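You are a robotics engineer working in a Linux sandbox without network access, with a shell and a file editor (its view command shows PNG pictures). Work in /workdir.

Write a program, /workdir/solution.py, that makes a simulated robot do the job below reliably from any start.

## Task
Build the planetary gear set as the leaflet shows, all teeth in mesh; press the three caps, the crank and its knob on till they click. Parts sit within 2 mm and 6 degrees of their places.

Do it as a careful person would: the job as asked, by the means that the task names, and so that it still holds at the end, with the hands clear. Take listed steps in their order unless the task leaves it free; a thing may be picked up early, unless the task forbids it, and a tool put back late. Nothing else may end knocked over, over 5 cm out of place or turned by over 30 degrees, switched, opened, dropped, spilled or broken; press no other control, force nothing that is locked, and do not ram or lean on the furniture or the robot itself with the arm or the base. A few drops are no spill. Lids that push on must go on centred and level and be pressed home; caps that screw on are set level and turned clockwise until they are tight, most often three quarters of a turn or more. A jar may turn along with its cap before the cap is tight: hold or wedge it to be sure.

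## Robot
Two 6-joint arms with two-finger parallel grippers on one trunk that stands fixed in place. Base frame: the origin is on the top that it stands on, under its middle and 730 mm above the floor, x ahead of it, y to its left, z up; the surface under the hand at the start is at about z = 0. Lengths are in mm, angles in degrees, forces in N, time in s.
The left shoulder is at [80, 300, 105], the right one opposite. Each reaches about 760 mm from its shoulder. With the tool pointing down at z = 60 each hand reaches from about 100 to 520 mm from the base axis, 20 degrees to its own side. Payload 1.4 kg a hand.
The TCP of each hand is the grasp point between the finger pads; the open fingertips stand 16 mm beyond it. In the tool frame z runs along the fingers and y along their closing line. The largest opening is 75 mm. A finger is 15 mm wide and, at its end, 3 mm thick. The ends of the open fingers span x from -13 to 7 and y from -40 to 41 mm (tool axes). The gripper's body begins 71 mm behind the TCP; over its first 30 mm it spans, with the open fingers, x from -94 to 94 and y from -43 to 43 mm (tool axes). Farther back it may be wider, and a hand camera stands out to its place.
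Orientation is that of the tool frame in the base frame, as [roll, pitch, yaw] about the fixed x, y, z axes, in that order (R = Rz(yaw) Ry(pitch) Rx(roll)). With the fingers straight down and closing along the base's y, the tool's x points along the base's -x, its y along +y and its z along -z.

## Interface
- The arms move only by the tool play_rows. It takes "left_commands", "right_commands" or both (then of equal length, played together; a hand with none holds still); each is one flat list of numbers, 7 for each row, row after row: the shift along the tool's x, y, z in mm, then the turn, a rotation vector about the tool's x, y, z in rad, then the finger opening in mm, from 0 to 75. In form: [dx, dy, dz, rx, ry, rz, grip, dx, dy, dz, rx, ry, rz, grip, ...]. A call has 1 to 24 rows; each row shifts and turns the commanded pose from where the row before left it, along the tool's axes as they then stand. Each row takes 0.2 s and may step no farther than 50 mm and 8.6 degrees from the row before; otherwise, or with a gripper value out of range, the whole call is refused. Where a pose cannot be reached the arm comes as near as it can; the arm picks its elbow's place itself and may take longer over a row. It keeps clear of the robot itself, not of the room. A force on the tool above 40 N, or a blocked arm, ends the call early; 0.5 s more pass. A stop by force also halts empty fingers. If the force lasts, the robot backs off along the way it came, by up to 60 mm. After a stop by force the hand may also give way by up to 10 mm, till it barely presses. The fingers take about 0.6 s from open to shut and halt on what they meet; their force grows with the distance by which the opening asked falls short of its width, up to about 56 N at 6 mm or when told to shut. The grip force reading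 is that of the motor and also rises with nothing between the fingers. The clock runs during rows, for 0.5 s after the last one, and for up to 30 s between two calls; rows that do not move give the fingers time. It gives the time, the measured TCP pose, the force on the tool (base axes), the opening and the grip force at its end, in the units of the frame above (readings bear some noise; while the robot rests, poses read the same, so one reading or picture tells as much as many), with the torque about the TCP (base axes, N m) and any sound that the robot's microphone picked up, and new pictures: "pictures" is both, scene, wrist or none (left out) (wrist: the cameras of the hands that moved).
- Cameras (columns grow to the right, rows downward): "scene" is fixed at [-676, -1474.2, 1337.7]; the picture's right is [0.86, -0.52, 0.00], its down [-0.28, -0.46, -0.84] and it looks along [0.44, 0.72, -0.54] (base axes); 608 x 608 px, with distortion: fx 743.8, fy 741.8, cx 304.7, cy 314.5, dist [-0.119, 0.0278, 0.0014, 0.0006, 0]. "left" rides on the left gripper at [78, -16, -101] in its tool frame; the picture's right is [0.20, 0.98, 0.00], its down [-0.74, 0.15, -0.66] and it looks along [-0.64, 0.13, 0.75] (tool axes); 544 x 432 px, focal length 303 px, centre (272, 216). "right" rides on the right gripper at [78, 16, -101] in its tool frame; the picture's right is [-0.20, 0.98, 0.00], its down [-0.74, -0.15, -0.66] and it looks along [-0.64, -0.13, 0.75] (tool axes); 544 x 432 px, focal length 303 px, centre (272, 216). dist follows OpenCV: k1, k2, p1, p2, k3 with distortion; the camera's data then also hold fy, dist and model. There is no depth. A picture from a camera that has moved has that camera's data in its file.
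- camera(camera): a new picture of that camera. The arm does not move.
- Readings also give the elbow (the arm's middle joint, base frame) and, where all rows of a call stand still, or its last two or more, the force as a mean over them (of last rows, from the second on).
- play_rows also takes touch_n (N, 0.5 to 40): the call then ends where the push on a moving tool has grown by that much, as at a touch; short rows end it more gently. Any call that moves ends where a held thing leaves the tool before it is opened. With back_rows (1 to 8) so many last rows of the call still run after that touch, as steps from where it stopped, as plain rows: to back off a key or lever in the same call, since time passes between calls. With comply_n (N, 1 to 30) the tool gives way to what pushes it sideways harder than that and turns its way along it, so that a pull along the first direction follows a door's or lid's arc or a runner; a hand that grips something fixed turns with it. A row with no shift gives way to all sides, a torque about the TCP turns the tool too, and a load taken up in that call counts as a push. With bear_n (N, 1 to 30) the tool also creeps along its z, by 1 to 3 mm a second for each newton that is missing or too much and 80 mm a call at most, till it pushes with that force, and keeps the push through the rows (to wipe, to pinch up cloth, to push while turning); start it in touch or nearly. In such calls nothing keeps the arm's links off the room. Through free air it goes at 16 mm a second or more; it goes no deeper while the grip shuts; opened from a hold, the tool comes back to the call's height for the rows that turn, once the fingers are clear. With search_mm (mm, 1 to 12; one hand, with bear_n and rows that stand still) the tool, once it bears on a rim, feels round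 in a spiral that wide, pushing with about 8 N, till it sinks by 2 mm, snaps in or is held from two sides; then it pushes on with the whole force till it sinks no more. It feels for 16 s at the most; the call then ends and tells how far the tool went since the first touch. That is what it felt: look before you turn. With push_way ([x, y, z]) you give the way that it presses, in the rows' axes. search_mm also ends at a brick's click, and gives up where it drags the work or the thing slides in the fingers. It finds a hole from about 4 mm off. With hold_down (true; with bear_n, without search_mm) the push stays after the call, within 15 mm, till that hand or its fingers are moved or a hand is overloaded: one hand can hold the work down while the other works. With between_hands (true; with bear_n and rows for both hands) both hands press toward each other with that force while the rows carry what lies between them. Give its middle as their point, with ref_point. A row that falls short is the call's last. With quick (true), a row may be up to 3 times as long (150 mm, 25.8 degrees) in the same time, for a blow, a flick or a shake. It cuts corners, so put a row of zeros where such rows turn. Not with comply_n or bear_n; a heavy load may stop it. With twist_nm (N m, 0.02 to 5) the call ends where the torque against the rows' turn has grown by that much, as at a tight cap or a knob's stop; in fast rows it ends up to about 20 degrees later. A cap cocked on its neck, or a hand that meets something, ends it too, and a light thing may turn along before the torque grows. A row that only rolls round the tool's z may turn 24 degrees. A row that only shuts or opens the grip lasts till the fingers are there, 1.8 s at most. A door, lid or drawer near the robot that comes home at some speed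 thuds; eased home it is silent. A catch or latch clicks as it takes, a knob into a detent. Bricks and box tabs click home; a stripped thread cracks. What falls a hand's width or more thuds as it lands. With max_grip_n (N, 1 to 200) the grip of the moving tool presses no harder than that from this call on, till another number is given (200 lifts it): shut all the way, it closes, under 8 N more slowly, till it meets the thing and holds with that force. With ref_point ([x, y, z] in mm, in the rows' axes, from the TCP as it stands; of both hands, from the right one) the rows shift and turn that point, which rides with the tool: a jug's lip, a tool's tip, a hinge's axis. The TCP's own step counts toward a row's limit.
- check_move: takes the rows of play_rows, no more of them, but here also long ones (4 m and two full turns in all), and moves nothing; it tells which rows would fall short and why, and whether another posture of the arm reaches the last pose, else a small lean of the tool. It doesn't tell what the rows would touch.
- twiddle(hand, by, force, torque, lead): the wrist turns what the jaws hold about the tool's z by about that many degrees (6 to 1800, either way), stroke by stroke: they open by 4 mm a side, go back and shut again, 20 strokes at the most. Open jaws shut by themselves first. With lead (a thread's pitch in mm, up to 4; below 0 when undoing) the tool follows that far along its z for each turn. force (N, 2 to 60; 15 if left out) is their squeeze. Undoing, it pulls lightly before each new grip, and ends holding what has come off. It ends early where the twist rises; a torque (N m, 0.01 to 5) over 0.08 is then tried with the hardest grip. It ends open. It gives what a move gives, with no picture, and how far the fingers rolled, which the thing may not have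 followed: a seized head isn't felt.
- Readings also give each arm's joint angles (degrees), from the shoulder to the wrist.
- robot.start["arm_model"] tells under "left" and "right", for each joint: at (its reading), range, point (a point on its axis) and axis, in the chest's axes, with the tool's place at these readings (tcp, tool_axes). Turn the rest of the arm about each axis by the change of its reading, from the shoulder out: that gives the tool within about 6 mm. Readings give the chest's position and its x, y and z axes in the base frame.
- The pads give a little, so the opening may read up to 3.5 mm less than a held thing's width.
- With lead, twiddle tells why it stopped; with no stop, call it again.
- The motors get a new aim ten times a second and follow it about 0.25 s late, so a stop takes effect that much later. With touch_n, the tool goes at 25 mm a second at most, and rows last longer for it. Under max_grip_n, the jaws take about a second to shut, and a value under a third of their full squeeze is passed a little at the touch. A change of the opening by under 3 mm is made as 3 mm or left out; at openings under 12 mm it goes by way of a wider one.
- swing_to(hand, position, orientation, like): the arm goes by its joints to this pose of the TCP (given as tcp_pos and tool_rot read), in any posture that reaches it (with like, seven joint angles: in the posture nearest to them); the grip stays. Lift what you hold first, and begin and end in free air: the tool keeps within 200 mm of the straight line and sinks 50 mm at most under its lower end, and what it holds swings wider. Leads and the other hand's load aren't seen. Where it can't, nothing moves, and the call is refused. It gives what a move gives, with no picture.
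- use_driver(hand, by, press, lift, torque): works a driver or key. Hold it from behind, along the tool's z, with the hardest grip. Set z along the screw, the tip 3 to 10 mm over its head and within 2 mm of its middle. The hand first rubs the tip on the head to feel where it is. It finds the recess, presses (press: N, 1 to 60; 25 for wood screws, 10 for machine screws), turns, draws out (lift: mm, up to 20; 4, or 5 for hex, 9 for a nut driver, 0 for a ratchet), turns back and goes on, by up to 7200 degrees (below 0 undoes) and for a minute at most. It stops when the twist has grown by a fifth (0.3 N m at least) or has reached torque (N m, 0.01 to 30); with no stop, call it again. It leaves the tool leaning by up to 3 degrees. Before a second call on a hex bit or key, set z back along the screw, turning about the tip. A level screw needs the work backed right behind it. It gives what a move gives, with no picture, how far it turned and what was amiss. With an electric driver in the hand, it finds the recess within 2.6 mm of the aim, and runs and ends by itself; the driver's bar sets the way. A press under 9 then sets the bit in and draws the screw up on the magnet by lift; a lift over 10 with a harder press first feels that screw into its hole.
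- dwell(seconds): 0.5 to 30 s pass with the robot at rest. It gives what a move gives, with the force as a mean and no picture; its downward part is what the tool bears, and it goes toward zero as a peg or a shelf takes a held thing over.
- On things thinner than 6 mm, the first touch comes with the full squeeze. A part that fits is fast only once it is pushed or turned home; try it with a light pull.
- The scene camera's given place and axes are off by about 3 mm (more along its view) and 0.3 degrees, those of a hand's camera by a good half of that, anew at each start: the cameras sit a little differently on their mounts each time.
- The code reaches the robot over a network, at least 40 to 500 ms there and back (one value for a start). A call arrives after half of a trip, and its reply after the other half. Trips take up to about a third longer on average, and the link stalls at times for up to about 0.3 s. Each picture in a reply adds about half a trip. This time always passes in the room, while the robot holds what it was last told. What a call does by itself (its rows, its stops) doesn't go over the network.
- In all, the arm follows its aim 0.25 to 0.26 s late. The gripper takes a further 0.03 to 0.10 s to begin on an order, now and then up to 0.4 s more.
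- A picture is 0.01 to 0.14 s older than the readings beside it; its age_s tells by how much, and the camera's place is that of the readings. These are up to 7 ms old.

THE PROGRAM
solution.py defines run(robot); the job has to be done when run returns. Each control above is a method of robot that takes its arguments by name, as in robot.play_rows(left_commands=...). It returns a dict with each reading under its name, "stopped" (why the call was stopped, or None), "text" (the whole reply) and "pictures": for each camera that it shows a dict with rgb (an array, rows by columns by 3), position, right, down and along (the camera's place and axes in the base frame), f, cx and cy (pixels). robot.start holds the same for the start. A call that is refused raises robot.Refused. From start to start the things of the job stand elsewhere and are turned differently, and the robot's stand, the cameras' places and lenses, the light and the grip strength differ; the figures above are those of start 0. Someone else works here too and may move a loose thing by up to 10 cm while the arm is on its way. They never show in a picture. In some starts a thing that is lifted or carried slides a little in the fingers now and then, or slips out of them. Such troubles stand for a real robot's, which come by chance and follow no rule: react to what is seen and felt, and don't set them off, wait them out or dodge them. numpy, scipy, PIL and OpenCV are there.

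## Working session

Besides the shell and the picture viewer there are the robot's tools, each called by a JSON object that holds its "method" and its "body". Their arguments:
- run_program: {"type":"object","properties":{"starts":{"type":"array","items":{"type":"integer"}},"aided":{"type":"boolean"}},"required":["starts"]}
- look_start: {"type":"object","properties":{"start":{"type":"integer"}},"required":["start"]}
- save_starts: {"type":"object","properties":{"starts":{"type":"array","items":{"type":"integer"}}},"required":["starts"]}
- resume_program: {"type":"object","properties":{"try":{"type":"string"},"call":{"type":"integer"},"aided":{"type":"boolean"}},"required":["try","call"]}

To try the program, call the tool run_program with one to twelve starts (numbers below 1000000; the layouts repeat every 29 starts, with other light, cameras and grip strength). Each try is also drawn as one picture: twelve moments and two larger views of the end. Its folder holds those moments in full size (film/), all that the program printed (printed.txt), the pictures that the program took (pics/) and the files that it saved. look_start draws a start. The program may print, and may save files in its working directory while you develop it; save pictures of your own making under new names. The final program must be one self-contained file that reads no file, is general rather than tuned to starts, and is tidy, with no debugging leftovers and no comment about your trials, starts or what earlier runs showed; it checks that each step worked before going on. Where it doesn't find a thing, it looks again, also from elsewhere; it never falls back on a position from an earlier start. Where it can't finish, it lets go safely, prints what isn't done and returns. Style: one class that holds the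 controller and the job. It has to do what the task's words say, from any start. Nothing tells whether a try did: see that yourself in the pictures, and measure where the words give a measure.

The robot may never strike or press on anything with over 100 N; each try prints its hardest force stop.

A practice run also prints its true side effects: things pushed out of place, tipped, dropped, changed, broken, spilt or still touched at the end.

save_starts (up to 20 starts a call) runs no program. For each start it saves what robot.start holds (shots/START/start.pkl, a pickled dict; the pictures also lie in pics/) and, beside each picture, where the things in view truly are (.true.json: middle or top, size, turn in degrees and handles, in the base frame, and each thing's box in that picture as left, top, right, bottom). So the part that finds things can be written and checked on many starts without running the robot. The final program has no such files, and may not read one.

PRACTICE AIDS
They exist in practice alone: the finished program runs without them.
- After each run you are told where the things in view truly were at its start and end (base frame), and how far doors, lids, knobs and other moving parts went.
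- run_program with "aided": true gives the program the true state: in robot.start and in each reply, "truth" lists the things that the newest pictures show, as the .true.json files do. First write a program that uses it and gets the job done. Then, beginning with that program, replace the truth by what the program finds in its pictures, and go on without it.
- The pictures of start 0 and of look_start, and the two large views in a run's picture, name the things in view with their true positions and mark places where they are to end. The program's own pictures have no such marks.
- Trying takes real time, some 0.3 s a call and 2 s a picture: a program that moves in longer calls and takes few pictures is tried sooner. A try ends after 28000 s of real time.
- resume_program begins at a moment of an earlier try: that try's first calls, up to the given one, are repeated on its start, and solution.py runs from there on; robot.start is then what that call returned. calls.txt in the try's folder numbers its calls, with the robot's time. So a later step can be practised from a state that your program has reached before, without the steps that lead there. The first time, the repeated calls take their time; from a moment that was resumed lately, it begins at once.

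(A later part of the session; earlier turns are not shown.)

```bash
cd /workdir && wc -l src/*.py && cat src/a_geo.py src/b_parts.py
```

```text
  146 src/a_geo.py
  168 src/b_parts.py
  401 src/c_vis.py
   83 src/d_arm.py
  307 src/e_job.py
  325 src/f_see.py
  466 src/g_do.py
 1896 total
"""Builds the planetary gear set of the leaflet with a two-armed robot.

The hand cameras find the parts, calibrate the arms and guide every pick and fit: the outline of a
solid model is matched to the edges in the picture. Poses are 4 x 4 matrices; mm, degrees and N.
"""
import math
from contextlib import suppress
from itertools import accumulate
from types import SimpleNamespace as Record

import cv2
import numpy as np
from scipy import ndimage
from scipy.spatial.transform import Rotation

# ---------------------------------------------------------------- poses


def turn(vector):
    """The rotation matrix of a rotation vector in degrees."""
    return cv2.Rodrigues(np.radians(np.asarray(vector, float)))[0]


def turn_vector(matrix):
    return Rotation.from_matrix(matrix[:3, :3]).as_rotvec(degrees=True)


def pose(position=(0, 0, 0), rotation=None):
    matrix = np.eye(4)
    matrix[:3, 3] = position
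    if rotation is not None:
        matrix[:3, :3] = rotation
    return matrix


def shift(x=0.0, y=0.0, z=0.0):
    return pose((x, y, z))


def spin(axis, degrees):
    """A turn about the x (0), y (1) or z (2) axis."""
    i, j = (axis + 1) % 3, (axis + 2) % 3
    cos, sin = math.cos(math.radians(degrees)), math.sin(math.radians(degrees))
    matrix = np.eye(4)
    matrix[i, i], matrix[i, j], matrix[j, i], matrix[j, j] = cos, -sin, sin, cos
    return matrix


def inverse(matrix):
    return pose(-matrix[:3, :3].T @ matrix[:3, 3], matrix[:3, :3].T)


def apply(matrix, points):
    return np.asarray(points) @ matrix[:3, :3].T + matrix[:3, 3]


def nudged(matrix, step):
    """The pose shifted by step[:3] and turned about its own origin by step[3:]."""
    return pose(matrix[:3, 3] + step[:3], turn(step[3:6]) @ matrix[:3, :3])


def offset(matrix, reference):
    """The step that nudges the reference pose into this one."""
    return np.r_[matrix[:3, 3] - reference[:3, 3], turn_vector(matrix[:3, :3] @ reference[:3, :3].T)]


def heading(matrix):
    return math.degrees(math.atan2(matrix[1, 0], matrix[0, 0]))


def tilt(matrix):
    return math.degrees(math.acos(np.clip(matrix[2, 2], -1, 1)))


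def wrap(angle, period=360.0):
    return (angle + period / 2) % period - period / 2


def ramp(value, low, high):
    return np.clip((value - low) / (high - low), 0, 1)


def unit(vectors):
    return vectors / (np.linalg.norm(vectors, axis=-1, keepdims=True) + 1e-9)


def blurred(information, noise):
    """What is left of an information matrix when noise of this covariance is added."""
    return np.linalg.solve(np.eye(len(noise)) + information @ noise, information)


# ---------------------------------------------------------------- solids


def circle(radius, count=24, x=0.0, y=0.0, start=0.0):
    angles = np.radians(start + np.arange(count) * 360 / count)
    return np.c_[x + radius * np.cos(angles), y + radius * np.sin(angles)]


def box(x0, x1, y0, y1):
    return np.array([[x0, y0], [x1, y0], [x1, y1], [x0, y1]], float)


def repeated(outline, count):
    """An outline repeated all the way round the origin."""
    return np.vstack([np.asarray(outline) @ spin(2, k * 360 / count)[:2, :2].T for k in range(count)])


def mirrored(half):
    """An outline from its half below the x axis."""
    half = np.asarray(half, float)
    return np.vstack([half, half[::-1] * [1, -1]])


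def loft(*levels):
    """A body through (outline, z) levels, from the bottom up; outlines run anticlockwise."""
    return np.array([np.c_[outline, np.full(len(outline), z)] for outline, z in levels])


def lathe(*levels, x=0.0, y=0.0):
    return loft(*[(circle(radius, 24, x, y), z) for radius, z in levels])


def solid(*bodies, spacing=1.5):
    """Faces and edge samples of a solid. A body is a loft, or a list of a loft and its holes."""
    quads, facing, lids, edges = [], [], [], []
    for body in bodies:
        walls = [body] if isinstance(body, np.ndarray) else [body[0]] + [hole[:, ::-1] for hole in body[1:]]
        lids += [[wall[end] for wall in walls] for end in (0, -1)]
        for wall in walls:
            beside = np.roll(wall, -1, axis=1)
            normals = unit(np.cross(beside[1:] - wall[:-1], wall[1:] - beside[:-1]))
            quads.append(np.stack([wall[:-1], beside[:-1], beside[1:], wall[1:]], 2).reshape(-1, 4, 3))
            facing.append(normals.reshape(-1, 3))
            up = np.broadcast_to([0, 0, 1.0], normals[:1].shape)
            stack = np.concatenate([-up, normals, up])
            edges.append(np.stack([wall, beside, stack[:-1], stack[1:]], 2).reshape(-1, 4, 3))
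            edges.append(np.stack([wall[:-1], wall[1:], normals, np.roll(normals, 1, axis=1)], 2).reshape(-1, 4, 3))
    edges = np.concatenate(edges)
    counts = np.maximum(1, np.round(np.linalg.norm(edges[:, 1] - edges[:, 0], axis=1) / spacing)).astype(int)
    share = np.concatenate([(np.arange(count) + 0.5) / count for count in counts])
    start, end, left, right = np.repeat(edges, counts, axis=0).transpose(1, 0, 2)
    return Record(quads=np.concatenate(quads), facing=np.concatenate(facing), lids=lids,
                  points=start + share[:, None] * (end - start), along=unit(end - start), left=left, right=right)


# ---------------------------------------------------------------- the parts
# A part's origin is the middle of its foot, on its main axis; gears have a tooth along x.

PINS = circle(30, 3)
PLATE, GEAR_HEIGHT, CRANK_REACH, GRID_PITCH = 8.0, 10.5, 38.0, 10.0
DOWN = np.diag([-1.0, 1, -1, 1])


def tool_at(x, y, z, yaw, pitch):
    """A tool pose: the fingers point down, or ahead by the pitch; ahead is away from the hand's camera."""
    return shift(x, y, z) @ spin(2, yaw) @ spin(1, -pitch) @ DOWN


def toothed(flank, count):
    """A gear's wall; its teeth have this flank and are thinned toward both faces."""
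    levels = ((0.65, 0), (1, 1), (1, GEAR_HEIGHT - 1), (0.65, GEAR_HEIGHT))
    return loft(*[(repeated(mirrored(np.array(flank) * [1, width]), count), z) for width, z in levels])


def prism(outline, height):
    return loft((outline, 0), (outline, height))


def square(half):
    return box(-half, half, -half, half)


def discs(places, radius, top):
    """Upright posts that fill a part: x, y, the radius of the hollow's middle, half the width, the top."""
    return [(x, y, 0, radius, top) for x, y in places]


def grips(copies, centres, yaws, pitches, depth):
    """The tool poses that hold a part, as an array of symmetric copies by variants."""
    variants = [tool_at(*centre, yaw, pitch) @ shift((15 - depth) / 3, 0, -depth)
                for centre in centres for yaw in yaws for pitch in pitches]
    return np.array([spin(2, 360 * k / copies) @ np.array(variants) for k in range(copies)])


def thumbs(opening, *spots):
    """An opening, and the tool poses that set the lowest corner of the fingertips on one of these spots."""
    return opening, np.array([[tool_at(*spot, yaw, pitch) @ shift(-4.5 * np.sign(pitch), 0, -15)
                               for yaw in range(0, 360, 15) for pitch in (-25, -15, -8, 8, 15, 25, 35)]
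                              for spot in spots])


def lying(radius, length):
    return shift(-length / 2, 0, radius) @ spin(1, 90)


def kind_of_part(name, colour, bodies, period, posts, twins=(), detail=(), rests=(np.eye(4),), holds=(), **handling):
    """What is known of a kind of part.

    period is the turn after which its outline repeats (0: round). twins are poses that have the same
    outline and differ only in the detail. rests are the ways it can lie on the table. holds are pairs
    of a width and the grips that take it; only the first kind will do for fitting the part. Of the
    handling, entry and release are the heights over its seat at which it starts to fit and at which it
    is let go; a part that clicks is pressed home.
    """
    shape = solid(*bodies, spacing=1.5 if period else 0.8)
    middle = (shape.points.min(axis=0) + shape.points.max(axis=0)) / 2 * ([0, 0, 1] if period < 360 else 1)
    if holds:
        handling.update(width=holds[0][0], grips=np.concatenate([tools for _, tools in holds], axis=1),
                        widths=np.concatenate([np.full(tools.shape[1], width) for width, tools in holds]))
    return Record(name=name, colour=colour, shape=shape, middle=middle, period=period, posts=np.array(posts, float),
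                  twins=[np.eye(4), *twins], detail=solid(*detail, spacing=0.7) if detail else None, rests=rests,
                  **handling)


def make_kinds():
    leans = range(-30, 51, 5)
    teeth = toothed([(12.5, -2.15), (15, -1.7), (17, -0.75)], 12)
    pins = [lathe((3.5, PLATE), (3.5, 33.5), (2.1, 36), x=x, y=y) for x, y in PINS]
    lugs = [loft(*[(box(inner, 61, -4, 4) @ spin(2, angle)[:2, :2].T, z) for inner, z in ((56.6, PLATE), (58.6, 13))])
            for angle in range(0, 360, 60)]
    key = loft((square(4), 33.5), (square(4), 39), (square(2.8), 41))
    spoke = mirrored([(11.3, -8), (33, -8), (36.5, -6.3), (38, -2.8)])
    spider = repeated(np.vstack([spoke, circle(13.9, 24)[3:6]]), 3)
    bores = [lathe((8.1, 0), (8.1, 7.6))] + [lathe((3.8, 0), (3.8, 7.6), x=x, y=y) for x, y in PINS]
    lever = mirrored([(0, -7), (42, -7), (45, -5.6), (46.2, -2.8)])
    return (
        kind_of_part("base", "grey", [prism(circle(70, 6), PLATE), *pins, *lugs], 60,
                     discs([(0, 0)], 68, PLATE) + discs(PINS, 3.5, 36) + discs([(0, 0)], 3.5, 28)
                     + discs(circle(58.8, 6), 4.5, 13), twins=[spin(2, 60)], detail=pins),
        kind_of_part("ring gear", "blue",
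                     [[prism(circle(56, 72), GEAR_HEIGHT), toothed([(47.6, -2.1), (43.4, -0.95)], 36)]], 10,
                     [(0, 0, 49.7, 6.3, GEAR_HEIGHT)],
                     holds=[(12.8, spin(2, 5) @ grips(36, [(49.6, 0, 7)], (90, -90), leans, 11))],
                     entry=5, release=0.3, clicks=False, thumbs=thumbs(0, (51.5, 0, GEAR_HEIGHT))),
        kind_of_part("planet gear", "yellow",
                     [[teeth, lathe((3.75, 0), (3.75, GEAR_HEIGHT))],
                      [lathe((7, 10), (7, 12)), lathe((3.75, 10), (3.75, 12))]], 30,
                     discs([(0, 0)], 17, GEAR_HEIGHT) + discs([(0, 0)], 7, 12),
                     holds=[(33.2, grips(12, [(0, 0, 7.5)], (15,), leans, 12))],
                     entry=28, release=7.5, clicks=False, thumbs=thumbs(17, (0, 0, GEAR_HEIGHT))),
        kind_of_part("sun gear", "red", [teeth, lathe((7.3, 10), (7.3, 32.8), (6.6, 33.5)), key], 30,
                     discs([(0, 0)], 17, GEAR_HEIGHT) + discs([(0, 0)], 7.3, 33.5) + discs([(0, 0)], 5.6, 41),
                     twins=[spin(2, 30), spin(2, 60)], detail=[key],
                     holds=[(14.6, grips(12, [(0, 0, 25)], (0, 15), leans, 7))],
                     entry=20, release=0.5, clicks=False, thumbs=thumbs(0, (0, 0, 41))),
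        kind_of_part("planet carrier", "white", [[prism(spider, 7.6), *bores]], 120,
                     discs([(0, 0)], 13.9, 7.6) + discs(np.vstack([PINS, PINS * 0.65]), 8, 7.6),
                     holds=[(16, grips(3, [(24, 0, 5.2), (29, 0, 5.2)], (0, 180), leans, 12))],
                     entry=21, release=0.5, clicks=False, thumbs=thumbs(20, (0, 0, 7.6))),
        kind_of_part("pin cap", "black", [lathe((6.5, 0), (7, 0.5), (7, 10.2), (5.3, 11.9))], 0,
                     discs([(0, 0)], 7, 12), holds=[(14, grips(24, [(0, 0, 7.5)], (0,), leans, 10.5))],
                     entry=6.3, release=0, clicks=True, thumbs=thumbs(0, (0, 0, 11.9))),
        kind_of_part("crank", "orange",
                     [lathe((10, 0), (10, 10.8), (9.4, 11.4)), prism(lever, 9),
                      lathe((2.9, 9), (2.9, 16.3), (1.9, 18), x=CRANK_REACH)], 360,
                     discs([(0, 0)], 10, 11.4) + discs([(x, 0) for x in (12, 21, 30, 39)], 7, 9)
                     + discs([(CRANK_REACH, 0)], 3, 18),
                     holds=[(20, grips(1, [(0, 0, 7)], (-10, 0, 10, 170, 180, 190), leans, 11)),
                            (5.8, grips(1, [(CRANK_REACH, 0, 15)], range(0, 360, 30), range(-20, 31, 10), 12))],
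                     entry=7, release=0, clicks=True, thumbs=thumbs(0, (0, 0, 11.4))),
        kind_of_part("crank knob", "green", [lathe((6.1, 0), (7.5, 1.4), (7.5, 18.6), (6.1, 20))], 0,
                     discs([(0, 0)], 7.5, 20), twins=[shift(z=20) @ spin(1, 180)], rests=(lying(7.5, 20), np.eye(4)),
                     holds=[(15, grips(24, [(0, 0, 14)], (0,), range(-145, 146, 5), 11))],
                     entry=9, release=0, clicks=True, thumbs=thumbs(0, (0, 0, 20))))


BASE, RING, PLANET, SUN, CARRIER, CAP, CRANK, KNOB = KINDS = make_kinds()
GEARING = {CRANK.name: 1, SUN.name: 1, PLANET.name: -1, RING.name: -1 / 3}
STEPS = [RING, PLANET, PLANET, PLANET, SUN, CARRIER, CAP, CAP, CAP, CRANK, KNOB]


def posts_of(kind, place):
    """The posts that fill a part at this pose; one that is not upright gets a row along its axis."""
    if tilt(place) < 10:
        posts = kind.posts.copy()
        posts[:, :2] = apply(place, posts[:, :3] * [1, 1, 0])[:, :2]
        return posts + [0, 0, 0, 0, place[2, 3]]
    radius = np.hypot(*(kind.shape.points - kind.middle)[:, :2].T).max()
    axis = apply(place, kind.middle + np.outer([-0.5, 0, 0.5], [0, 0, kind.middle[2]]))
    return np.array(discs(axis[:, :2], radius, apply(place, kind.shape.points)[:, 2].max()))


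def nearest_copy(kind, place, reference, twins=False):
    """Of the poses that look the same as this one, the one that is turned least from the reference."""
    period = kind.period * (1 if twins or not kind.period else len(kind.twins))
    options = []
    for twin in kind.twins if twins and not kind.period else [np.eye(4)]:
        between = inverse(place @ twin) @ reference
        angle = math.degrees(math.atan2(between[1, 0] - between[0, 1], between[0, 0] + between[1, 1]))
        options.append(place @ twin @ spin(2, angle - wrap(angle, period) if period else angle))
    return max(options, key=lambda option: np.trace(option[:3, :3].T @ reference[:3, :3]))


def at_rest(kind, place):
    """The nearest pose in which a part lies flat on the table."""
    axis = place[:3, 2]
    if abs(axis[2]) > 0.7:
        level = spin(2, heading(place)) @ spin(0, 180 * (axis[2] < 0))
    else:
        level = spin(2, math.degrees(math.atan2(axis[1], axis[0]))) @ spin(1, 90)
    x, y, _ = apply(place, kind.middle) - apply(level, kind.middle)
    return shift(x, y, -apply(level, kind.shape.points)[:, 2].min()) @ level


def copies(kind, place):
    """All poses in which a part does the same as in this one."""
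    return np.array([place @ spin(2, 360 * k / len(kind.grips)) for k in range(len(kind.grips))])


def middle_of(part):
    return apply(part.pose, part.kind.middle)
```

```bash
cd /workdir && cat src/g_do.py
```

```text
    # ------------------------------------------------------------ planning

    def on_base(self, kind):
        return [part.seat for part in self.fitted if part.kind is kind]

    def seats(self, kind):
        """Where the next part of this kind may sit, in the base's axes.

        The crank goes on so that it stands over a cap, which backs it while the knob is pressed on.
        """
        pins = [pin for pin in PINS if all(math.dist(pin, seat[:2, 3]) > 10 for seat in self.on_base(kind))]
        if kind is PLANET:
            return [shift(*pin, PLATE) @ spin(2, 15 + 3 * wrap(heading(self.on_base(RING)[0]), 10)) for pin in pins]
        if kind is SUN:
            phases = [np.exp(12j * math.radians(15 - heading(seat))) for seat in self.on_base(PLANET)]
            return [shift(z=PLATE) @ spin(2, np.angle(sum(phases), deg=True) / 12)]
        if kind is CAP:
            return [shift(*pin, 29.7) for pin in pins]
        if kind is CRANK:
            ways = heading(self.on_base(SUN)[0]) + np.arange(0, 360, 90)
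            return [shift(z=42) @ spin(2, min(ways, key=lambda way: abs(wrap(way, 120))))]
        if kind is KNOB:
            return [self.on_base(CRANK)[0] @ shift(CRANK_REACH, 0, 9)]
        return [shift(z=PLATE if kind is RING else 20.5)]

    def top(self):
        """The height of all that stands on the base."""
        return max([36.0] + [apply(part.seat, part.kind.shape.points)[:, 2].max() for part in self.fitted])

    def hover(self, seat):
        """How high over its seat a part is clear of the set."""
        return self.top() + 15 - seat[2, 3]

    def table_effort(self, arm, part, tools):
        width = part.kind.width
        return self.effort(arm, tools, (width, width + GAPE), LIFT, self.posts(part))

    def seat_effort(self, arm, part, seat, tools):
        """The cost of fitting a part with these tool poses; a flat line of sight tells little of its place."""
        kind, tools = part.kind, shift(z=part.kind.release) @ tools
        flatness = -tools[..., 2, :3] @ unit(arm.mount[:3, 3])
        return (self.effort(arm, tools, (kind.width, kind.width + SLACKEN), self.hover(seat) - kind.release,
                            self.posts(part)) + (np.maximum(flatness + 0.7, 0) / 0.17) ** 2)

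    def free_rests(self, part):
        """Poses on free spots of the table where a part could be put down, as an array of spots by turns."""
        kind = part.kind
        spots = np.array([(x, y, 40) for x in range(200, 441, 40) for y in range(-240, 361, 60)], float)
        radius = np.linalg.norm((kind.shape.points - kind.middle)[:, :2], axis=1).max()
        room = np.minimum(distances(spots * [1, 1, 0], self.posts(part)),
                          self.room[tuple(((spots - GRID_START) / CELL).astype(int).T)]) - radius
        spots = spots[np.argsort(-np.minimum(room, 60) + np.hypot(*(spots[:, :2] - [300, 0]).T) / 20)[:14]]
        rest = kind.rests[0] if tilt(part.pose) > 135 else at_rest(kind, part.pose)
        turned = [spin(2, yaw) @ shift(*-apply(rest, kind.middle)[:2]) @ rest
                  for yaw in range(0, 360 if tilt(rest) > 45 else max(kind.period, 1), 30)]
        return np.array([shift(x, y) @ np.array(turned) for x, y, _ in spots])

    def plan(self, kind):
        """Chooses the part, the arm and the grip; and a place to put it down, if no one grip will do."""
        parts = [part for part in self.loose if part.kind is kind]
        if not parts or not self.base:
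            raise Lost(f"the {kind.name if self.base else 'base'} is not to be seen")
        takes = np.array([[self.table_effort(arm, part, part.pose @ kind.grips) for arm in self.arms]
                          for part in parts])
        gives = np.array([np.min([self.seat_effort(arm, parts[0], seat, self.base.pose @ seat @ kind.grips)
                                  for seat in self.seats(kind)], axis=(0, 1)) for arm in self.arms])
        gives[:, kind.widths != kind.width] = np.inf
        onward, rests = gives, None
        if (takes + gives[:, None]).min() > takes.min() + gives.min() + RELAY_COST or takes.min() == np.inf:
            part = parts[np.argmin(takes.min(axis=(1, 2, 3)))]
            rests = self.free_rests(part)
            stops = np.array([np.concatenate([self.table_effort(arm, part, spot[:, None, None] @ kind.grips)
                                              for spot in rests]).min(axis=1) for arm in self.arms])
            for _ in range(2):
                relays = stops + RELAY_COST + (stops + onward[:, None]).min(axis=(0, 2))[:, None]
                onward = np.minimum(gives, relays.min(axis=1))
        total = takes + onward[:, None]
        which, hand, copy, variant = np.unravel_index(np.argmin(total), total.shape)
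        if total.min() == np.inf:
            raise Lost(f"no hand can take the {kind.name} to its place")
        direct = gives[hand, variant] <= onward[hand, variant]
        rest = None if direct else rests.reshape(-1, 4, 4)[np.argmin(relays[hand, :, variant])]
        return parts[which], self.arms[hand], kind.grips[copy, variant], kind.widths[variant], rest

    # ------------------------------------------------------------ picking and putting down

    def find(self, arm, part):
        """Looks for a loose part under the hand; tells how far it lies from where it was expected."""
        expected = part.pose
        view = self.inspect(arm)
        if any(part is other for other in view.seen):
            pass
        elif filled(view, part.kind, part.pose) > 0.5:
            self.fix_part(view, part, part.pose)
        else:
            places = [at_rest(part.kind, fit.pose) for fit in detect(view, part.kind, FAIR)
                      if fit.score > 0.6 and self.is_clear(part.kind, fit.pose, part)]
            if not places:
                self.drop_record(part)
                raise Lost(f"the {part.kind.name} is no longer there")
            place = min(places, key=lambda place: math.dist(place[:3, 3], expected[:3, 3]))
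            part.pose, part.mark = nearest_copy(part.kind, place, expected, twins=True), None
            part.evidence = 0 * part.evidence
            self.fix_part(view, part, part.pose)
        if not part.kind.period:
            part.pose = nearest_copy(part.kind, part.pose, expected)
        return np.linalg.norm(offset(part.pose, expected) * [1, 1, 1, 0.6, 0.6, 0.6])

    def pick(self, arm, part, grip, width):
        """Takes a loose part; tells False if it lies otherwise than planned, so that a new plan is due."""
        kind = part.kind
        arm.grip = kind.width + GAPE
        self.travel(arm, self.joints_to_read(arm, shift(z=LIFT) @ part.pose @ grip))
        for height in (LIFT, 14, 0):
            if height < LIFT:
                self.descend(arm, shift(z=height) @ part.pose @ grip)
            try:
                moved = self.find(arm, part)
            except Lost:
                self.rise(arm, LIFT - height)
                raise
            if moved > (20, 8, 4)[(LIFT, 14, 0).index(height)]:
                self.rise(arm, LIFT - height)
                return False
        self.settle(arm, part.pose @ grip, 0.7)
        self.set_grip(arm, 0)
        if not -4.5 < arm.opening - width < 2:
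            self.set_grip(arm, kind.width + GAPE)
            self.rise(arm, LIFT)
            raise Setback(f"the fingers did not close on the {kind.name}")
        step = offset(inverse(self.tool(arm)) @ part.pose @ grip, np.eye(4)) * [1, 0, 1, 0, 1, 0]
        arm.held, arm.in_hand, part.mark = part, nudged(np.eye(4), step) @ inverse(grip), None
        arm.gripped, arm.width = arm.in_hand, width
        self.rise(arm, LIFT)
        self.check_hold(arm)
        self.inspect(arm)
        return True

    def descend(self, arm, tool):
        """Goes down to a true pose, with a care for anything in the way."""
        self.settle(arm, shift(z=self.tool(arm)[2, 3] - tool[2, 3]) @ tool, 1.2)
        while self.tool(arm)[2, 3] - tool[2, 3] > 18:
            self.settle(arm, shift(z=self.tool(arm)[2, 3] - tool[2, 3] - 14) @ tool, 2)
        self.settle(arm, tool, 0.8)

    def check_hold(self, arm):
        part = arm.held
        if arm.opening < arm.width - 4.6:
            arm.held = None
            self.drop_record(part)
            raise Lost(f"the {part.kind.name} slipped out of the fingers")

    def let_go(self, arm):
        part, arm.held = arm.held, None
        part.pose = self.tool(arm) @ arm.in_hand
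        self.set_grip(arm, part.kind.width + SLACKEN)

    def withdraw(self, arm):
        """Lifts the fingers clear of the set."""
        lowest = apply(self.tool(arm), finger_balls(0, arm.opening)[:, :3])[:, 2].min()
        self.rise(arm, max(self.top() + 10 - lowest, 5))

    def put_down(self, arm, rests):
        """Puts the held part on the table, in the easiest of these poses."""
        part = arm.held
        tools = np.concatenate([copies(part.kind, rest) for rest in rests]) @ inverse(arm.in_hand)
        tools = np.array([shift(z=drop) @ tools for drop in (0, 3, 7, 12)])
        costs = self.table_effort(arm, part, tools) + [[0], [15], [30], [45]]
        if costs.min() == np.inf:
            raise Setback(f"the {part.kind.name} cannot be put down there")
        tool = tools[np.unravel_index(np.argmin(costs), costs.shape)]
        self.travel(arm, self.joints_to_read(arm, shift(z=LIFT) @ tool))
        self.check_hold(arm)
        self.inspect(arm)
        self.descend(arm, shift(z=3) @ tool)
        self.glide(arm, shift(z=-0.5) @ tool)
        self.let_go(arm)
        self.rise(arm, LIFT)
        part.pose = at_rest(part.kind, part.pose)

    # ------------------------------------------------------------ fitting

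    def choose_seat(self, arm):
        """The seat, in the base's axes, that the held part gets to most easily."""
        part = arm.held
        options = [(cost, copy) for seat in self.seats(part.kind) for cost, copy in zip(
            self.seat_effort(arm, part, seat, self.base.pose @ copies(part.kind, seat) @ inverse(arm.in_hand)),
            copies(part.kind, seat))]
        cost, seat = min(options, key=lambda option: option[0])
        if cost == np.inf or arm.width != part.kind.width:
            raise Awkward(f"the {part.kind.name} cannot be fitted as it is held")
        return seat

    def over(self, arm, seat, height):
        """The tool pose that holds the load so high over its seat."""
        return shift(z=height) @ self.base.pose @ seat @ inverse(arm.in_hand)

    def view_set(self, arm):
        """A view of the set from where the hand is; if it doesn't show there, looks for it from above."""
        view = self.inspect(arm)
        if any(part is self.base for part in view.seen):
            return view
        if not self.search_set(view):
            blind = (arm, self.tool(arm))
            view = self.inspect(self.oversee([arm], self.base))
            if any(part is self.base for part in view.seen):
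                self.shunned.append(blind)
                raise Setback("the set was out of view")
            if not self.search_set(view):
                raise Lost("the set is not to be seen")
        raise Setback("the set has been moved")

    def line_up(self, arm):
        """Brings the held part just over the place where it starts to fit; gives its seat."""
        kind = arm.held.kind
        for _ in range(4):
            seat = self.choose_seat(arm)
            self.travel(arm, self.joints_to_read(arm, self.over(arm, seat, self.hover(seat))))
            self.check_hold(arm)
            self.view_set(arm)
            seat = self.choose_seat(arm) if self.astray(arm, seat) > 15 else self.nearest_seat(kind, seat)
            if self.astray(arm, seat) < 15:
                break
        else:
            raise Setback(f"the {kind.name} does not come over its place")
        self.descend(arm, self.over(arm, seat, kind.entry + 3.5))
        for tolerance in (1.2, 1.6, 2.5, 4):
            self.view_set(arm)
            seat = self.nearest_seat(kind, seat)
            astray = self.astray(arm, seat)
            self.settle(arm, self.over(arm, seat, kind.entry + 2.5), 0.35)
            if astray < tolerance:
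                self.check_hold(arm)
                return seat
        raise Setback(f"the {kind.name} does not line up")

    def nearest_seat(self, kind, seat):
        options = np.concatenate([copies(kind, other) for other in self.seats(kind)])
        return min(options, key=lambda option: np.linalg.norm(offset(option, seat)))

    def astray(self, arm, seat):
        step = offset(self.tool(arm) @ arm.in_hand, self.base.pose @ seat)
        return np.linalg.norm(step * [1, 1, 0, 0.4, 0.4, 0.4])

    def height_over(self, arm, seat):
        return (self.tool(arm) @ arm.in_hand - self.base.pose @ seat)[2, 3]

    def sink(self, arm, seat):
        """Lowers the held part toward its seat till it is down or stops; tells how high it still is.

        The aim runs 6 mm ahead of the soft arm at most, which pushes with some 4 N.
        """
        end, height = arm.held.kind.release, np.inf
        while end + 1 < self.height_over(arm, seat) < height - 1.2:
            height = self.height_over(arm, seat)
            self.glide(arm, self.over(arm, seat, max(end - 2, height - 6)), 2.5, SIDEWAYS)
        return self.height_over(arm, seat)

    def lower(self, arm, seat):
        """Works the held part onto its seat; tells if it went on.

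        Where it lands beside its pin, it is lifted and set down a little aside; where teeth meet, it is turned.
        """
        kind = arm.held.kind
        sight = spin(2, heading(inverse(self.base.pose) @ self.tool(arm)))[:2, :2]
        for count, aside in enumerate(PECKS @ sight.T):
            spot = shift(*aside) @ seat
            if count:
                self.glide(arm, self.over(arm, spot, kind.entry + 2.5), 2.5)
                self.settle(arm, self.over(arm, spot, kind.entry + 2.5))
            height = self.sink(arm, spot)
            for angle in () if kind.clicks else (4, 8, 12, 15):
                if kind.release + 1.5 < height < kind.entry - 3 or kind is RING and height > 1.8 and not count:
                    self.wiggle(arm, self.base.pose @ spot @ shift(z=height), angle / 3 if kind is RING else angle)
                    height = self.sink(arm, spot)
            if height < kind.entry - 2.5:
                break
        self.play(arm, [nudged(arm.read, offset(arm.aim, arm.read) / 4)])
        return height < (4.2 if kind.clicks else min(kind.release + 3, kind.entry - 2.5))

    def wiggle(self, arm, axis, angle):
        """Turns the tool to and fro about a part's axis, and stirs it a little."""
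        centre = pose((arm.read @ inverse(self.tool(arm)) @ axis)[:3, 3])
        self.play(arm, [centre @ shift(*circle(1.5 * math.sin(math.pi * k / 18) ** 0.5, 1, start=40 * k)[0])
                        @ spin(2, angle * math.sin(math.pi * k / 9)) @ inverse(centre) @ arm.aim
                        for k in range(1, 18)] + [arm.aim])

    def fit_in(self, arm):
        """Puts the held part on its seat, presses it home if it clicks, and lets go."""
        part, kind = arm.held, arm.held.kind
        seat, clicks = self.line_up(arm), self.clicks
        self.base.mark = None
        if not self.lower(arm, seat):
            self.rise(arm, self.hover(seat) - self.height_over(arm, seat))
            raise Setback(f"the {kind.name} did not go on")
        for force in (20, 28):
            if kind.clicks and self.clicks == clicks:
                self.press(arm, force)
        self.let_go(arm)
        self.drop_record(part)
        part.seat = part.home = seat
        part.clicked, part.sure, part.presses = self.clicks > clicks, False, 0
        self.fitted.append(part)
        self.withdraw(arm)

    # ------------------------------------------------------------ checking and mending

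    def watch_set(self):
        """A close view of the set from above, by the hand that is there or can get there."""
        for arm in self.arms:
            tool = self.tool(arm)
            if math.dist(tool[:2, 3], self.base.pose[:2, 3]) < 75 and tool[2, 2] < -0.75:
                return self.view_set(arm)
        return self.view_set(self.oversee(self.arms, self.base))

    def rise_over_seat(self, view, part):
        """How far the highest side of a part's foot stands over its seat; None if it is not there at all."""
        seat = self.base.pose @ part.seat
        fits = [match(view, [member(part.kind, view.hidden)], shift(z=height) @ seat, (0.3, 0.3, 6, 1.5, 1.5, 8),
                      expected=seat) for height in np.arange(0, part.kind.entry + 3, 4)]
        fit = max((fit for fit in fits if fit), key=lambda fit: fit.count, default=None)
        if not fit or fit.share < 0.45:
            return None
        radius = np.abs(part.kind.shape.points[:, 1]).max()
        return (fit.pose - seat)[2, 3] + radius * math.sin(math.radians(tilt(inverse(seat) @ fit.pose)))

    def check_seat(self, part):
        """Looks how the newest part sits, and presses on it if it is not home."""
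        kind, view = part.kind, self.watch_set()
        height = self.rise_over_seat(view, part)
        if height is None:
            view = self.view_set(self.oversee(self.arms, self.base))
            height = self.rise_over_seat(view, part)
        if height is None and filled(view, kind, self.base.pose @ part.seat) < (0.15 if part.clicked else 0.4):
            self.fitted.pop()
            raise Lost(f"the {kind.name} is not in its place")
        height = np.clip(0 if height is None else height, 0, kind.entry + 3)
        if part.clicked or height < 1.6 and (not kind.clicks or part.presses >= 3):
            part.sure = True
        else:
            self.press_on(part, height)

    def reach_for(self, part, opening, tools, height, angle=0.0):
        """Brings a hand to a height over the easiest of these poses on a fitted part; gives the arm and that pose.

        The pose must still be within reach when the part has gone round the set's axis by the angle.
        """
        posts, lift = self.posts(part), self.hover(part.seat) - 5
        costs = np.array([sum(self.effort(arm, self.base.pose @ spin(2, way) @ part.seat @ tools, (opening, opening),
                                          lift, posts) for way in (0, angle)) + 6 * arm.parked for arm in self.arms])
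        if costs.min() == np.inf:
            raise Setback(f"no hand can get at the {part.kind.name}")
        hand, *index = np.unravel_index(np.argmin(costs), costs.shape)
        arm, tool = self.arms[hand], tools[tuple(index)]
        arm.grip = opening
        self.travel(arm, self.joints_to_read(arm, self.on_part(part, tool, lift)))
        self.view_set(arm)
        self.descend(arm, self.on_part(part, tool, height + 2))
        self.view_set(arm)
        self.settle(arm, self.on_part(part, tool, height))
        self.base.mark = None
        return arm, tool

    def on_part(self, part, tool, lift=0.0):
        return shift(z=lift) @ self.base.pose @ part.seat @ tool

    def press_on(self, part, height):
        """Presses on top of a part with the empty fingers."""
        part.presses += 1
        arm, tool = self.reach_for(part, *part.kind.thumbs, height + 3)
        clicks = self.clicks
        self.glide(arm, self.on_part(part, tool, height - 4), 2.5)
        if part.kind.clicks:
            self.press(arm, 28 if part.presses == 1 else 35)
        else:
            self.glide(arm, self.on_part(part, tool, -3), 2.5)
            self.wiggle(arm, self.base.pose @ part.seat, 8)
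        part.clicked |= self.clicks > clicks
        self.withdraw(arm)

    def crank_error(self):
        """The turn that takes the crank to where the leaflet has it: a quarter turn before a pin."""
        return -wrap(heading(self.on_base(CRANK)[0]) + 90, 120)

    def turn_crank(self):
        """Turns the crank by its knob to where the leaflet has it; that also proves the mesh."""
        knob = self.fitted[-1]
        arm, _ = self.reach_for(knob, KNOB.width + 10, grips(24, [(0, 0, 14)], (0,), range(-20, 41, 10), 11), 0,
                                self.crank_error())
        self.set_grip(arm, 0)
        try:
            for _ in range(3):
                angle, start = self.crank_error(), inverse(self.base.pose) @ self.tool(arm)
                if abs(angle) < 1.5:
                    break
                for share in np.linspace(0, 1, math.ceil(abs(angle) / 10) + 1)[1:]:
                    self.glide(arm, self.base.pose @ spin(2, share * angle) @ start, 2, SIDEWAYS)
                x, y, _ = apply(inverse(self.base.pose) @ self.tool(arm) @ inverse(start), knob.seat[:3, 3])
                self.turn_train(wrap(math.degrees(math.atan2(y, x)) - heading(knob.seat)))
                self.inspect(arm)
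        finally:
            self.set_grip(arm, KNOB.width + 10)
            self.withdraw(arm)

    # ------------------------------------------------------------ the whole job

    def next_step(self):
        """Does what comes next for the part whose turn it is."""
        if self.fitted and not self.fitted[-1].sure:
            self.check_seat(self.fitted[-1])
        elif len(self.fitted) == len(STEPS):
            self.watch_set()
            self.trued = abs(self.crank_error()) < 3
            if not self.trued:
                self.turn_crank()
        elif not any(arm.held for arm in self.arms):
            part, arm, grip, width, rest = self.plan(STEPS[len(self.fitted)])
            if self.pick(arm, part, grip, width) and rest is not None:
                self.put_down(arm, [rest])
        else:
            arm = next(arm for arm in self.arms if arm.held)
            try:
                self.fit_in(arm)
            except Awkward:
                self.put_down(arm, self.free_rests(arm.held).reshape(-1, 4, 4))

    def done(self):
        return sum(part.sure for part in self.fitted)

    def build(self):
        """Works through the steps; gives up after many tries in a row that bring no part home."""
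        tries, lost = 0, not self.surveys
        while not self.trued and tries < PATIENCE:
            done = self.done()
            try:
                if lost:
                    self.survey()
                lost = False
                self.next_step()
            except Setback as setback:
                print(f"Setback: {setback}.")
                lost = lost or isinstance(setback, Lost)
            tries = 0 if self.done() > done else tries + 1

    def finish(self):
        """Puts down what is still held, takes the hands away and tells how far the job got."""
        for arm in self.arms:
            with suppress(Setback):
                if arm.held:
                    self.put_down(arm, self.free_rests(arm.held).reshape(-1, 4, 4))
            if arm.held:
                self.let_go(arm)
            with suppress(Setback):
                self.park(arm)
        missing = [part.kind.name for part in self.fitted if not part.sure or part.kind.clicks and not part.clicked]
        missing += [kind.name for kind in STEPS[len(self.fitted):]]
        missing += [] if missing or self.trued else ["turning the crank to its place"]
        print(f"Not done: {', '.join(missing)}." if missing else "The gear set is built.")


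def run(robot):
    builder = GearBuilder(robot)
    try:
        builder.build()
    finally:
        builder.finish()
```

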